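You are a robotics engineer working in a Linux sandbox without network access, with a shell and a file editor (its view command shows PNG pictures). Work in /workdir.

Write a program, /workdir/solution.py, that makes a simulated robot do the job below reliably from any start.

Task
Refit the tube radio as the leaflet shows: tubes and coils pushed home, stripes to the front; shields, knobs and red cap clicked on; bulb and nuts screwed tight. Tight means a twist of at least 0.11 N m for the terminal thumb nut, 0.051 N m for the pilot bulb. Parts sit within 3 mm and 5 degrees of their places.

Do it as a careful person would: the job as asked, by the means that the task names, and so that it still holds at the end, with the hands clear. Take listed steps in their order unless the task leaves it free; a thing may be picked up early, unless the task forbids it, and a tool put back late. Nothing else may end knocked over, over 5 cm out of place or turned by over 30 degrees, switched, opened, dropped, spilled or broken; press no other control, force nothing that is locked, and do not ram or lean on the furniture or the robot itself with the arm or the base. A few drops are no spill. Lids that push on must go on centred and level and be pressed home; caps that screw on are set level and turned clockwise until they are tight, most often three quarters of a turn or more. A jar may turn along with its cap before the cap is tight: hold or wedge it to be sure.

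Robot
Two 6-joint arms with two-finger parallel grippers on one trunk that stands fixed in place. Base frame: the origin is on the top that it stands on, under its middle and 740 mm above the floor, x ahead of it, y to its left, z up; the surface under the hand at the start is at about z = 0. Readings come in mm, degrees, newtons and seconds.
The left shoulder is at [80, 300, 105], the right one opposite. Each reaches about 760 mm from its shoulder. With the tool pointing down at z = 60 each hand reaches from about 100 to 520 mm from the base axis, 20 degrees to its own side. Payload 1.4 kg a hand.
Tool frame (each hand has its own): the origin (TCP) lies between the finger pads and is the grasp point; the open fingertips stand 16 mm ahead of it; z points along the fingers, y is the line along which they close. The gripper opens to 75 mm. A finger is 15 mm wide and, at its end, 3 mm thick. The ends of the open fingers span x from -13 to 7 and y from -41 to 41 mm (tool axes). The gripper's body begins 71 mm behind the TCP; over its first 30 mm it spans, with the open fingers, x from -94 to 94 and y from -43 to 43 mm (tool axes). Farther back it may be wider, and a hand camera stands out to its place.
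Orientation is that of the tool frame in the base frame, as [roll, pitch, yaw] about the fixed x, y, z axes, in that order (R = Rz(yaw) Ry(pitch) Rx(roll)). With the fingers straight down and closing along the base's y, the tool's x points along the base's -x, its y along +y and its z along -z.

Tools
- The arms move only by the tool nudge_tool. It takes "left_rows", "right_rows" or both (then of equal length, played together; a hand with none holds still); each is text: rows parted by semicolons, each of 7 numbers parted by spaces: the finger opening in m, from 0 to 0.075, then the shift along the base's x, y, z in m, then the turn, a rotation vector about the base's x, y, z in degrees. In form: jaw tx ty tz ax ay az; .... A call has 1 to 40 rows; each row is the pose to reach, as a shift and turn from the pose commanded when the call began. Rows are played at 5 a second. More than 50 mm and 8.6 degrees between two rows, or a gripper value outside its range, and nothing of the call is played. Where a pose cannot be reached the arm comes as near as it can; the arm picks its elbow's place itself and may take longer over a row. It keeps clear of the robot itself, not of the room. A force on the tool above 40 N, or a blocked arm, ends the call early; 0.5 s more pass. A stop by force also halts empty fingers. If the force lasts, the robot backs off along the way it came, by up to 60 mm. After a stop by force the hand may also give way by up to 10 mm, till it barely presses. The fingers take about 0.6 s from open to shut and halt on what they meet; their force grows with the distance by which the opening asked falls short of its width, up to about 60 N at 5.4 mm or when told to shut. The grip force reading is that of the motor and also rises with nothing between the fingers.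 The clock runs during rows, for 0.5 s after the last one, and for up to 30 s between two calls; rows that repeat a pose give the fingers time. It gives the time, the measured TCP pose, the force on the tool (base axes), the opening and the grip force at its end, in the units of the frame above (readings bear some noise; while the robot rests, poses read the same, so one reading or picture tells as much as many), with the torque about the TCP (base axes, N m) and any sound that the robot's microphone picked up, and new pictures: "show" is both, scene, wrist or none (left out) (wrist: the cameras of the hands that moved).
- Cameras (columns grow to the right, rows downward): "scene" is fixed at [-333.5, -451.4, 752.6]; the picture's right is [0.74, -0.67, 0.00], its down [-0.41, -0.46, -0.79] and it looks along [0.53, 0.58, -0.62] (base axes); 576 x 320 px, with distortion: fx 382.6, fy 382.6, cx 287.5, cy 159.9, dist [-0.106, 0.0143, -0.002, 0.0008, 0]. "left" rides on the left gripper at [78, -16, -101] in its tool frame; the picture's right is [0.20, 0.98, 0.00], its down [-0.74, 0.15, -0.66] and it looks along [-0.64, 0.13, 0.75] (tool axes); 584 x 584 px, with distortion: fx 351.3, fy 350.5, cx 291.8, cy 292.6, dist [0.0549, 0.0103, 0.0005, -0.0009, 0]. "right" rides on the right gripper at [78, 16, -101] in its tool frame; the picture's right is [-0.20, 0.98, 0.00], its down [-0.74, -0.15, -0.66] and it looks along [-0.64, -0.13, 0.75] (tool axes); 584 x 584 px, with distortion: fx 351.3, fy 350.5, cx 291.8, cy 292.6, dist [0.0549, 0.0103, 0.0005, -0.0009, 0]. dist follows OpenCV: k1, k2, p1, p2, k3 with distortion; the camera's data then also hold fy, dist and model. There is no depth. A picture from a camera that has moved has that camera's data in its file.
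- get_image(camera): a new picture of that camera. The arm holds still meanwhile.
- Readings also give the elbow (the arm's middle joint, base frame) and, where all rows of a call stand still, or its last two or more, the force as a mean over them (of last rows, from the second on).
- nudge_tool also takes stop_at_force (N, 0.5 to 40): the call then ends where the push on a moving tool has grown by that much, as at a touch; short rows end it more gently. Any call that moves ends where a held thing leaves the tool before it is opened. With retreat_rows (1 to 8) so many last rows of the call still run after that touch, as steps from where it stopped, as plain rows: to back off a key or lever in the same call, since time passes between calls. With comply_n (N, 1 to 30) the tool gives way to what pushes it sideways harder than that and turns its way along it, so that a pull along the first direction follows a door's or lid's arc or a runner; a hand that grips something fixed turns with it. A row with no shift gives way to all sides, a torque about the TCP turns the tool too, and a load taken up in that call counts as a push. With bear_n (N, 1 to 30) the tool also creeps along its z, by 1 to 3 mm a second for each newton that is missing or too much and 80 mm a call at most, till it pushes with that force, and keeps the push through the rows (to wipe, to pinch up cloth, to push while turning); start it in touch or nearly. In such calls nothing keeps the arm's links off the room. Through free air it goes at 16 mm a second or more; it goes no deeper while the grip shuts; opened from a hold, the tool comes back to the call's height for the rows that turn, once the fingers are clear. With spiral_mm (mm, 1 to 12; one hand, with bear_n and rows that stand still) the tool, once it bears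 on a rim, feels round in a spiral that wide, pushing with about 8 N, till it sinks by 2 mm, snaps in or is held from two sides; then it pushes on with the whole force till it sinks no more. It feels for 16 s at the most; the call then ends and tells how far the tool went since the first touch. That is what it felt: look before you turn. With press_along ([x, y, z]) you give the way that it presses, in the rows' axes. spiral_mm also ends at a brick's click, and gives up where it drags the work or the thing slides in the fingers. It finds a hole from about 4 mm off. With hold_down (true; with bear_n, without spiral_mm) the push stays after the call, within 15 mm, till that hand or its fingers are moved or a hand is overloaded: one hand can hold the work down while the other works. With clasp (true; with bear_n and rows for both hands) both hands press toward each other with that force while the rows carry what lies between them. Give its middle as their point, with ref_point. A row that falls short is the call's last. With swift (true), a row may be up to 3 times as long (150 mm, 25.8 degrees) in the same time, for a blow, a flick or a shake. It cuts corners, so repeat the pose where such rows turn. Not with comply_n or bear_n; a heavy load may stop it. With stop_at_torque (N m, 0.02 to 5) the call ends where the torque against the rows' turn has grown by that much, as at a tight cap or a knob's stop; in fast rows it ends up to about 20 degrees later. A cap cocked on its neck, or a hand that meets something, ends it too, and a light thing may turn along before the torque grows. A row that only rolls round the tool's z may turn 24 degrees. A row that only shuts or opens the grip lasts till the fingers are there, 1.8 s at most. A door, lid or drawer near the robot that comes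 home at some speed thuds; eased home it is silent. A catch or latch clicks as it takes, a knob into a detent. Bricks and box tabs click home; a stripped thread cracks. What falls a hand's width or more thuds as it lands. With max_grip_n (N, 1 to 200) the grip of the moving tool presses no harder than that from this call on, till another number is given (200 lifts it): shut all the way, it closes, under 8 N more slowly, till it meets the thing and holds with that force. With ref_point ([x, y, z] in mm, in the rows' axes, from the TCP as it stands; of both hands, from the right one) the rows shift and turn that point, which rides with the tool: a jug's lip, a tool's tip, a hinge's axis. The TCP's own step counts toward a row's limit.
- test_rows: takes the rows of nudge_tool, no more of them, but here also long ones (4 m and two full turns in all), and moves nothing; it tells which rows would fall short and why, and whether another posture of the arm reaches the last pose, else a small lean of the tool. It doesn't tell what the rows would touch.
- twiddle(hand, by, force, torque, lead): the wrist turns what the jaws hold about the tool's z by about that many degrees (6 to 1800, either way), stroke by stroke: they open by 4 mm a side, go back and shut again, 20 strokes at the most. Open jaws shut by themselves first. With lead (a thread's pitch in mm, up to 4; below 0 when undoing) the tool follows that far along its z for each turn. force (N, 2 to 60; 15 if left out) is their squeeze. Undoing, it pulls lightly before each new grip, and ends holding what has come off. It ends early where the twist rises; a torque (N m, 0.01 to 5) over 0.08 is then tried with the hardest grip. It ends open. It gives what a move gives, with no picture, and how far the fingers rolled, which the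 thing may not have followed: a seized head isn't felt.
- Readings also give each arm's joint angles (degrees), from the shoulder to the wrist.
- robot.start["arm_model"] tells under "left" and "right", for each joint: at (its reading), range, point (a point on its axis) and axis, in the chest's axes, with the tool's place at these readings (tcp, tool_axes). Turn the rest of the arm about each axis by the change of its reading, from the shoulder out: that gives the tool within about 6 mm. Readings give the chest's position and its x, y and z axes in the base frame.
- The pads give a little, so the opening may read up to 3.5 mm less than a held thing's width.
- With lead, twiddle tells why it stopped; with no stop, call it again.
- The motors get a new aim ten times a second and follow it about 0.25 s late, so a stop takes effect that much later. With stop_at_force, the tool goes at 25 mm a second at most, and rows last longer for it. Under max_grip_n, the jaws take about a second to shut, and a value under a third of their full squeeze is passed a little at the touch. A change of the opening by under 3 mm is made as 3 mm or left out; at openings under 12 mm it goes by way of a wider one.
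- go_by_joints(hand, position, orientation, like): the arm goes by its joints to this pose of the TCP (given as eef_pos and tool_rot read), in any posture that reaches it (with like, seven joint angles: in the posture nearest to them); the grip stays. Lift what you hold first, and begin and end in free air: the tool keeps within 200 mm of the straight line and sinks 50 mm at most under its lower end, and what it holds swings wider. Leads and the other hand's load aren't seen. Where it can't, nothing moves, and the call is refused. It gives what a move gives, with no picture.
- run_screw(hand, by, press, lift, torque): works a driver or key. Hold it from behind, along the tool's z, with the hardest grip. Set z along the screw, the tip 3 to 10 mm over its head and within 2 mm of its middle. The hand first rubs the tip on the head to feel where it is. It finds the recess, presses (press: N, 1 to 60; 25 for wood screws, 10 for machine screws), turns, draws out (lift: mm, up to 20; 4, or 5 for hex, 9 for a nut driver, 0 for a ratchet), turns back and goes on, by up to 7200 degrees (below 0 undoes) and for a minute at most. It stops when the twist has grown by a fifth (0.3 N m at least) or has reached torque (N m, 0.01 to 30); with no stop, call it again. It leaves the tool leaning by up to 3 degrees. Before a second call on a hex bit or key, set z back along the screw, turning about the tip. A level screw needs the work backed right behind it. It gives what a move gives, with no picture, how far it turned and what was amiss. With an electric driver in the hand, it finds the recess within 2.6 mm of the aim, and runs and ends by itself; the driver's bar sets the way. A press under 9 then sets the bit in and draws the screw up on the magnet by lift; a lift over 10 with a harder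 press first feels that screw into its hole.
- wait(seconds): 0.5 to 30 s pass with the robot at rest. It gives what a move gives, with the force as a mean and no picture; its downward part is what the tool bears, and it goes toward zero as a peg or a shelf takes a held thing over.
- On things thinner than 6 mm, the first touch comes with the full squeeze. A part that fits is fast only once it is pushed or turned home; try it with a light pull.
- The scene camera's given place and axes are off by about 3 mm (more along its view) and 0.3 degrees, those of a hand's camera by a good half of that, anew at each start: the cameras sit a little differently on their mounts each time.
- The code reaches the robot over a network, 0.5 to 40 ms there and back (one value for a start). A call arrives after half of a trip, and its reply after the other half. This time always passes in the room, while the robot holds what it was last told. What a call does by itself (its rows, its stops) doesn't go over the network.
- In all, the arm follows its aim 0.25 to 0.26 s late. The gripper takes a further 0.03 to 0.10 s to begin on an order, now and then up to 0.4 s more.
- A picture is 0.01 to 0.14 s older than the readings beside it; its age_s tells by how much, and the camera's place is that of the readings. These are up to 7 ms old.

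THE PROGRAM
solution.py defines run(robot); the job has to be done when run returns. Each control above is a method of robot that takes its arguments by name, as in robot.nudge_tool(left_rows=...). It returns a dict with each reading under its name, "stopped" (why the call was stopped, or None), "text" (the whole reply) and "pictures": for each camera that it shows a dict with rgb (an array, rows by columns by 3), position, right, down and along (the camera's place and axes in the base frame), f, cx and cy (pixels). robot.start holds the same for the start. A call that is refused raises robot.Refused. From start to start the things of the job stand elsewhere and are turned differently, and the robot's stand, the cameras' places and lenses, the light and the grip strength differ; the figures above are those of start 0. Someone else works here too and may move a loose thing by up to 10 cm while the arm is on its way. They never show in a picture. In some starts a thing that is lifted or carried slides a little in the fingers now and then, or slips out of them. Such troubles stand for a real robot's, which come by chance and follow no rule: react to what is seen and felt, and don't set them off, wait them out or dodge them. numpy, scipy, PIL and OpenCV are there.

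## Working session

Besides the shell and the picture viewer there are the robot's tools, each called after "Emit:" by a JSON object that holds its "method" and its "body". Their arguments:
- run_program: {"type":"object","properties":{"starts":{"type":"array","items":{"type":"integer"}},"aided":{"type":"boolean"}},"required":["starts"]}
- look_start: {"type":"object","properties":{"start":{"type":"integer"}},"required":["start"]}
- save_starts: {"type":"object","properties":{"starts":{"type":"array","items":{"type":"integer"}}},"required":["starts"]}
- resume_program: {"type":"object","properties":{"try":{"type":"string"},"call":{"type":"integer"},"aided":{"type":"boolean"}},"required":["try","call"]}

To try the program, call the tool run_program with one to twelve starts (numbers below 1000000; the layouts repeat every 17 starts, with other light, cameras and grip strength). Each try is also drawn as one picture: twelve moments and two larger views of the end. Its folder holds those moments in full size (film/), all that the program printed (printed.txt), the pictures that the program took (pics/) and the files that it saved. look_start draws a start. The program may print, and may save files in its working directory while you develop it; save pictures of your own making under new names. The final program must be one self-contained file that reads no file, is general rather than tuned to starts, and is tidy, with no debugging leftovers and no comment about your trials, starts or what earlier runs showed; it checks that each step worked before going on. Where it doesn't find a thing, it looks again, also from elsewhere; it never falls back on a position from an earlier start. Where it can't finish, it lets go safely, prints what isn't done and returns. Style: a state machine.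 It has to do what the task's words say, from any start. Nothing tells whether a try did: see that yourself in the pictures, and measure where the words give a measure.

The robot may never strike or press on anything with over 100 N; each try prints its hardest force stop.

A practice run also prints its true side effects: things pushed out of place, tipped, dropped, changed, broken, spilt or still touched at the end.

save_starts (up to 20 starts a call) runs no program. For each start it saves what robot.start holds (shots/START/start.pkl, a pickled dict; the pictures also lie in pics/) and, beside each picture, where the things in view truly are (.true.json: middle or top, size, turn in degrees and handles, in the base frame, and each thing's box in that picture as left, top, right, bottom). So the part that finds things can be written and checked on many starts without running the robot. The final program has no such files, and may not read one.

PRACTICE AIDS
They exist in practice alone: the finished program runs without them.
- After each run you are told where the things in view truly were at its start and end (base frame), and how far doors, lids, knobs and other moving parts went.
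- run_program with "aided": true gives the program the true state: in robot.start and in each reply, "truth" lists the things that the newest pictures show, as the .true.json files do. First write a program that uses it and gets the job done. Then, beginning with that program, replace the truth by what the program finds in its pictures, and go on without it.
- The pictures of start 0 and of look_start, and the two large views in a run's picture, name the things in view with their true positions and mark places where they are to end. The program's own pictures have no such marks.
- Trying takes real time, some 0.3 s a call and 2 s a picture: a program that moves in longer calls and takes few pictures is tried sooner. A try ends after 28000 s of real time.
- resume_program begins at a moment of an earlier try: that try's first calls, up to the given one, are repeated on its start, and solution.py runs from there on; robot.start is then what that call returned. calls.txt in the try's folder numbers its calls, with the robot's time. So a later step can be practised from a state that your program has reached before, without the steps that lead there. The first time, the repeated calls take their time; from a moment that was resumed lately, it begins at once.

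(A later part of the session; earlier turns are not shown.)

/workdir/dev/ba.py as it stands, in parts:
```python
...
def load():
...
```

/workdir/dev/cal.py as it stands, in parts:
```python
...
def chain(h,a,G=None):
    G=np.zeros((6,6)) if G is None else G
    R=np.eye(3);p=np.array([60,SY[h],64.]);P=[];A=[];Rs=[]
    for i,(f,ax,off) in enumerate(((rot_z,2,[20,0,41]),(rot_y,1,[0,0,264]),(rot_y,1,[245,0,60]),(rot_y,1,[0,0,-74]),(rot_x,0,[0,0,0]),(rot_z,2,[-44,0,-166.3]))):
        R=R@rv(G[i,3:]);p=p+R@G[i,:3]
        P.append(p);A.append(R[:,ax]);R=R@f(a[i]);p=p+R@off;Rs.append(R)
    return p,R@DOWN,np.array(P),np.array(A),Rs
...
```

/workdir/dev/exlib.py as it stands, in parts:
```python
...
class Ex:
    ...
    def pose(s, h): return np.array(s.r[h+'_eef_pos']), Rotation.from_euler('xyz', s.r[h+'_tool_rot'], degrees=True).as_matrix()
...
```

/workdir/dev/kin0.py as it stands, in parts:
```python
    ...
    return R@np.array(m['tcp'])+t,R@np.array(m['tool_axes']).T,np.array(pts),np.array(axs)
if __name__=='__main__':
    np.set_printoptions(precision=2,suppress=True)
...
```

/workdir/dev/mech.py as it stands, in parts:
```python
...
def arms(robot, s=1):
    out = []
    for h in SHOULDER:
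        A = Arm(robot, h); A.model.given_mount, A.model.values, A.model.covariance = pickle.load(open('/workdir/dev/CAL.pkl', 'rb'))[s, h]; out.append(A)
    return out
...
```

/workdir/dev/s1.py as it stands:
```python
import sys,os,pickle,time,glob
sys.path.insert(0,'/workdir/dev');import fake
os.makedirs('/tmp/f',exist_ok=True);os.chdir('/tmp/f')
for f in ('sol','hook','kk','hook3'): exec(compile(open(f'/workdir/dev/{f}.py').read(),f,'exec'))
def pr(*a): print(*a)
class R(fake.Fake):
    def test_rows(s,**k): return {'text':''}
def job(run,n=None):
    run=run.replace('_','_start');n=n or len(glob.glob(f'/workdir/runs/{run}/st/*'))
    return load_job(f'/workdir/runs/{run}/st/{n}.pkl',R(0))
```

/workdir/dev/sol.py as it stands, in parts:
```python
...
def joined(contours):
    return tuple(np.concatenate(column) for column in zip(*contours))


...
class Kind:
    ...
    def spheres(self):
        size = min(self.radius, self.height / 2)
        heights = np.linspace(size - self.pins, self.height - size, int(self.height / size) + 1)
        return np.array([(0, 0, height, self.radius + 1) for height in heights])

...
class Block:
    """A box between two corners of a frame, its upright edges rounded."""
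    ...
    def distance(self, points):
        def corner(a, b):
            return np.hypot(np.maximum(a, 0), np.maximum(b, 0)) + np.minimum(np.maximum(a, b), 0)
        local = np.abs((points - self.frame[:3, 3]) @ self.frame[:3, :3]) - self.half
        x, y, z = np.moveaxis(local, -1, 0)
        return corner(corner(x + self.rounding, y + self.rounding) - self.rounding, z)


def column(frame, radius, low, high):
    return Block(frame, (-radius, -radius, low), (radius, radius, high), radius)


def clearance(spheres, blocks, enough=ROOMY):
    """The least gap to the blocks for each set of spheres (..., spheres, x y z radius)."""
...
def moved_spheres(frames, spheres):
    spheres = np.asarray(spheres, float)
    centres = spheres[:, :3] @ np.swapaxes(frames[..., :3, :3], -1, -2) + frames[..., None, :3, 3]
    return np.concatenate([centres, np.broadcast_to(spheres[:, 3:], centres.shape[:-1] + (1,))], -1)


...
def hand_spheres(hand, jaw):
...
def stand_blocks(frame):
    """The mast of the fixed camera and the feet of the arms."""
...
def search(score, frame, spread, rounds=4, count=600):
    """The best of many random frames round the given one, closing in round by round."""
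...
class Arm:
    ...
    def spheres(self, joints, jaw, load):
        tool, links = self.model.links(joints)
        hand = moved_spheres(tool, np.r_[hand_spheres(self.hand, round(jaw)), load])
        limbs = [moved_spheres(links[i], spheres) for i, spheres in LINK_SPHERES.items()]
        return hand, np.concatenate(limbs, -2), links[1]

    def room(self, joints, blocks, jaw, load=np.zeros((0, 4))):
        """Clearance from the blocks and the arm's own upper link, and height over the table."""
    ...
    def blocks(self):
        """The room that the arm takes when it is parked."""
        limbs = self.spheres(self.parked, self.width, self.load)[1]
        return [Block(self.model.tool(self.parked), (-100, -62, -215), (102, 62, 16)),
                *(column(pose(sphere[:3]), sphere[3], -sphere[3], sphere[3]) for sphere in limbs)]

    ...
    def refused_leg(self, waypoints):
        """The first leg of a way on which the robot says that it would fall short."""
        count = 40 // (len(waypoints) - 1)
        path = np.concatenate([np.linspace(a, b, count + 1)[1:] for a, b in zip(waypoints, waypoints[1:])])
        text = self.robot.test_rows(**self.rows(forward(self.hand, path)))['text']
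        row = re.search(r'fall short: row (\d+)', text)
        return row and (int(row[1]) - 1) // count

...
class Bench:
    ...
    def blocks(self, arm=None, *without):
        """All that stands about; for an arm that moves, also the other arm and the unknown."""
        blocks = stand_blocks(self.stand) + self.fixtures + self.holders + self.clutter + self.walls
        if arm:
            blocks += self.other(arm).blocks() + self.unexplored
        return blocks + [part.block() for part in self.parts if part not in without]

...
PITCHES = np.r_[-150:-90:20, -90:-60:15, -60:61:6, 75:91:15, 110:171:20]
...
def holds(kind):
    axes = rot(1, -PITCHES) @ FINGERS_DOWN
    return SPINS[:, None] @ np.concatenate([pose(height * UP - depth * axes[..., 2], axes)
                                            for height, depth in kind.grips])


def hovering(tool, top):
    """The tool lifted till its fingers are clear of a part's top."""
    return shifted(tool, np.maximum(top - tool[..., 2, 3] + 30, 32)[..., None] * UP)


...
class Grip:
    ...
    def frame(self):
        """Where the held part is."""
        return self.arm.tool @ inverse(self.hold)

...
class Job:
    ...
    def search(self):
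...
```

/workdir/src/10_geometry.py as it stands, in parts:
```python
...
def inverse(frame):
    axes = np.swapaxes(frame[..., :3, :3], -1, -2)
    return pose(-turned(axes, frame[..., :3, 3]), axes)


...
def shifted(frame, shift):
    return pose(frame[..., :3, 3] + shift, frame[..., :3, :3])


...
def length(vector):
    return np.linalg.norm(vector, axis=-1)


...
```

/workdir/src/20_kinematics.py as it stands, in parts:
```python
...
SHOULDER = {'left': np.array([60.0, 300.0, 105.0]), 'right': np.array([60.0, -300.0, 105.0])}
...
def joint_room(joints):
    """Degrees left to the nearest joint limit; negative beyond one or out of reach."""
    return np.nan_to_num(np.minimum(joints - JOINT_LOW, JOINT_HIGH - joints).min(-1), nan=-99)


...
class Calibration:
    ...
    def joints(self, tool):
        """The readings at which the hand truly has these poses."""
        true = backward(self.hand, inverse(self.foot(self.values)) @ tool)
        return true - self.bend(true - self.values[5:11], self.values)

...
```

Emit:
{"method": "run_program", "body": {"starts": [55,57], "aided": true}}

```text
start 55: the program ran to its end; ended at 98 s after 6252 calls; force stops 0; side effects: none; picture: runs/025_start55/film.png
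truly, at the start (base frame, mm): terminal thumb nut middle [31.0, 127.0, 7.0], turned 20.0 degrees; terminal thumb nut middle [476.0, 214.0, 7.0], turned -30.0 degrees; red bulb cap middle [421.0, -600.0, 14.0], turned -2.0 degrees; small knob middle [296.0, -460.0, 10.0], turned 44.0 degrees; large knob middle [476.0, -171.0, 10.0], turned 106.0 degrees; small knob middle [479.0, -533.0, 10.0], turned -151.0 degrees; red coil middle [378.0, -370.0, 41.0], turned -90.0 degrees; yellow coil middle [377.0, -430.0, 41.0], turned -90.0 degrees; blue coil middle [378.0, -310.0, 41.0], turned -90.0 degrees; slim tube middle [319.0, 341.0, 50.0], turned -120.0 degrees; slim tube middle [284.0, 281.0, 50.0], turned -120.0 degrees; tube shield middle [481.0, -282.0, 20.0], turned 96.0 degrees; tube shield middle [189.0, -363.0, 20.0], turned 41.0 degrees; power tube middle [397.0, 336.0, 62.0], turned -120.0 degrees; power tube middle [326.0, 215.0, 62.0], turned -120.0 degrees; rectifier tube middle [362.0, 276.0, 63.0], turned -120.0 degrees
truly, at the end (base frame, mm): terminal thumb nut middle [31.0, 127.0, 7.0], turned 20.0 degrees; terminal thumb nut middle [476.0, 214.0, 7.0], turned -30.0 degrees; red bulb cap middle [421.0, -600.0, 14.0], turned -2.0 degrees; small knob middle [296.0, -460.0, 10.0], turned 44.0 degrees; large knob middle [476.0, -171.0, 10.0], turned 106.0 degrees; small knob middle [479.0, -533.0, 10.0], turned -151.0 degrees; red coil middle [378.0, -370.0, 41.0], turned -90.0 degrees; yellow coil middle [377.0, -430.0, 41.0], turned -90.0 degrees; blue coil middle [378.0, -310.0, 41.0], turned -90.0 degrees; slim tube middle [319.0, 341.0, 50.0], turned -120.0 degrees; slim tube middle [284.0, 281.0, 50.0], turned -120.0 degrees; tube shield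 middle [481.0, -282.0, 20.0], turned 96.0 degrees; tube shield middle [189.0, -363.0, 20.0], turned 41.0 degrees; power tube middle [397.0, 336.0, 62.0], turned -120.0 degrees; power tube middle [326.0, 215.0, 62.0], turned -120.0 degrees; rectifier tube middle [362.0, 276.0, 63.0], turned -120.0 degrees
6240

start 57: the program ran to its end; ended at 103 s after 6132 calls; force stops 0; side effects: none; picture: runs/025_start57/film.png
truly, at the start (base frame, mm): terminal thumb nut middle [125.0, -2.0, 7.0], turned 57.0 degrees; terminal thumb nut middle [105.0, -86.0, 7.0], turned -3.0 degrees; red bulb cap middle [313.0, -588.0, 14.0], turned 89.0 degrees; small knob middle [262.0, -463.0, 10.0], turned -3.0 degrees; large knob middle [65.0, -484.0, 10.0], turned -91.0 degrees; small knob middle [596.0, -543.0, 10.0], turned -163.0 degrees; red coil middle [415.0, -550.0, 41.0], turned -90.0 degrees; yellow coil middle [415.0, -610.0, 41.0], turned -90.0 degrees; blue coil middle [415.0, -490.0, 41.0], turned -90.0 degrees; slim tube middle [339.0, 130.0, 50.0], turned -84.0 degrees; slim tube middle [347.0, 61.0, 50.0], turned -84.0 degrees; tube shield middle [149.0, -736.0, 20.0], turned 153.0 degrees; tube shield middle [373.0, -789.0, 20.0], turned 68.0 degrees; power tube middle [405.0, 173.0, 62.0], turned -84.0 degrees; power tube middle [420.0, 33.0, 62.0], turned -84.0 degrees; rectifier tube middle [413.0, 103.0, 63.0], turned -84.0 degrees
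truly, at the end (base frame, mm): terminal thumb nut middle [125.0, -2.0, 7.0], turned 57.0 degrees; terminal thumb nut middle [105.0, -86.0, 7.0], turned -3.0 degrees; pilot bulb middle [488.0, -491.0, 8.0], turned -81.0 degrees; red bulb cap middle [313.0, -588.0, 14.0], turned 89.0 degrees; small knob middle [262.0, -463.0, 10.0], turned -3.0 degrees; small knob middle [596.0, -543.0, 10.0], turned -163.0 degrees; red coil middle [415.0, -550.0, 41.0], turned -90.0 degrees; yellow coil middle [415.0, -610.0, 41.0], turned -90.0 degrees; blue coil middle [415.0, -490.0, 41.0], turned -90.0 degrees; slim tube middle [339.0, 130.0, 50.0], turned -84.0 degrees; slim tube middle [347.0, 61.0, 50.0], turned -84.0 degrees; tube shield middle [149.0, -736.0, 20.0], turned 153.0 degrees; tube shield middle [373.0, -789.0, 20.0], turned 68.0 degrees; power tube middle [405.0, 173.0, 62.0], turned -84.0 degrees; power tube middle [420.0, 33.0, 62.0], turned -84.0 degrees; rectifier tube middle [413.0, 103.0, 63.0], turned -84.0 degrees
6120
```

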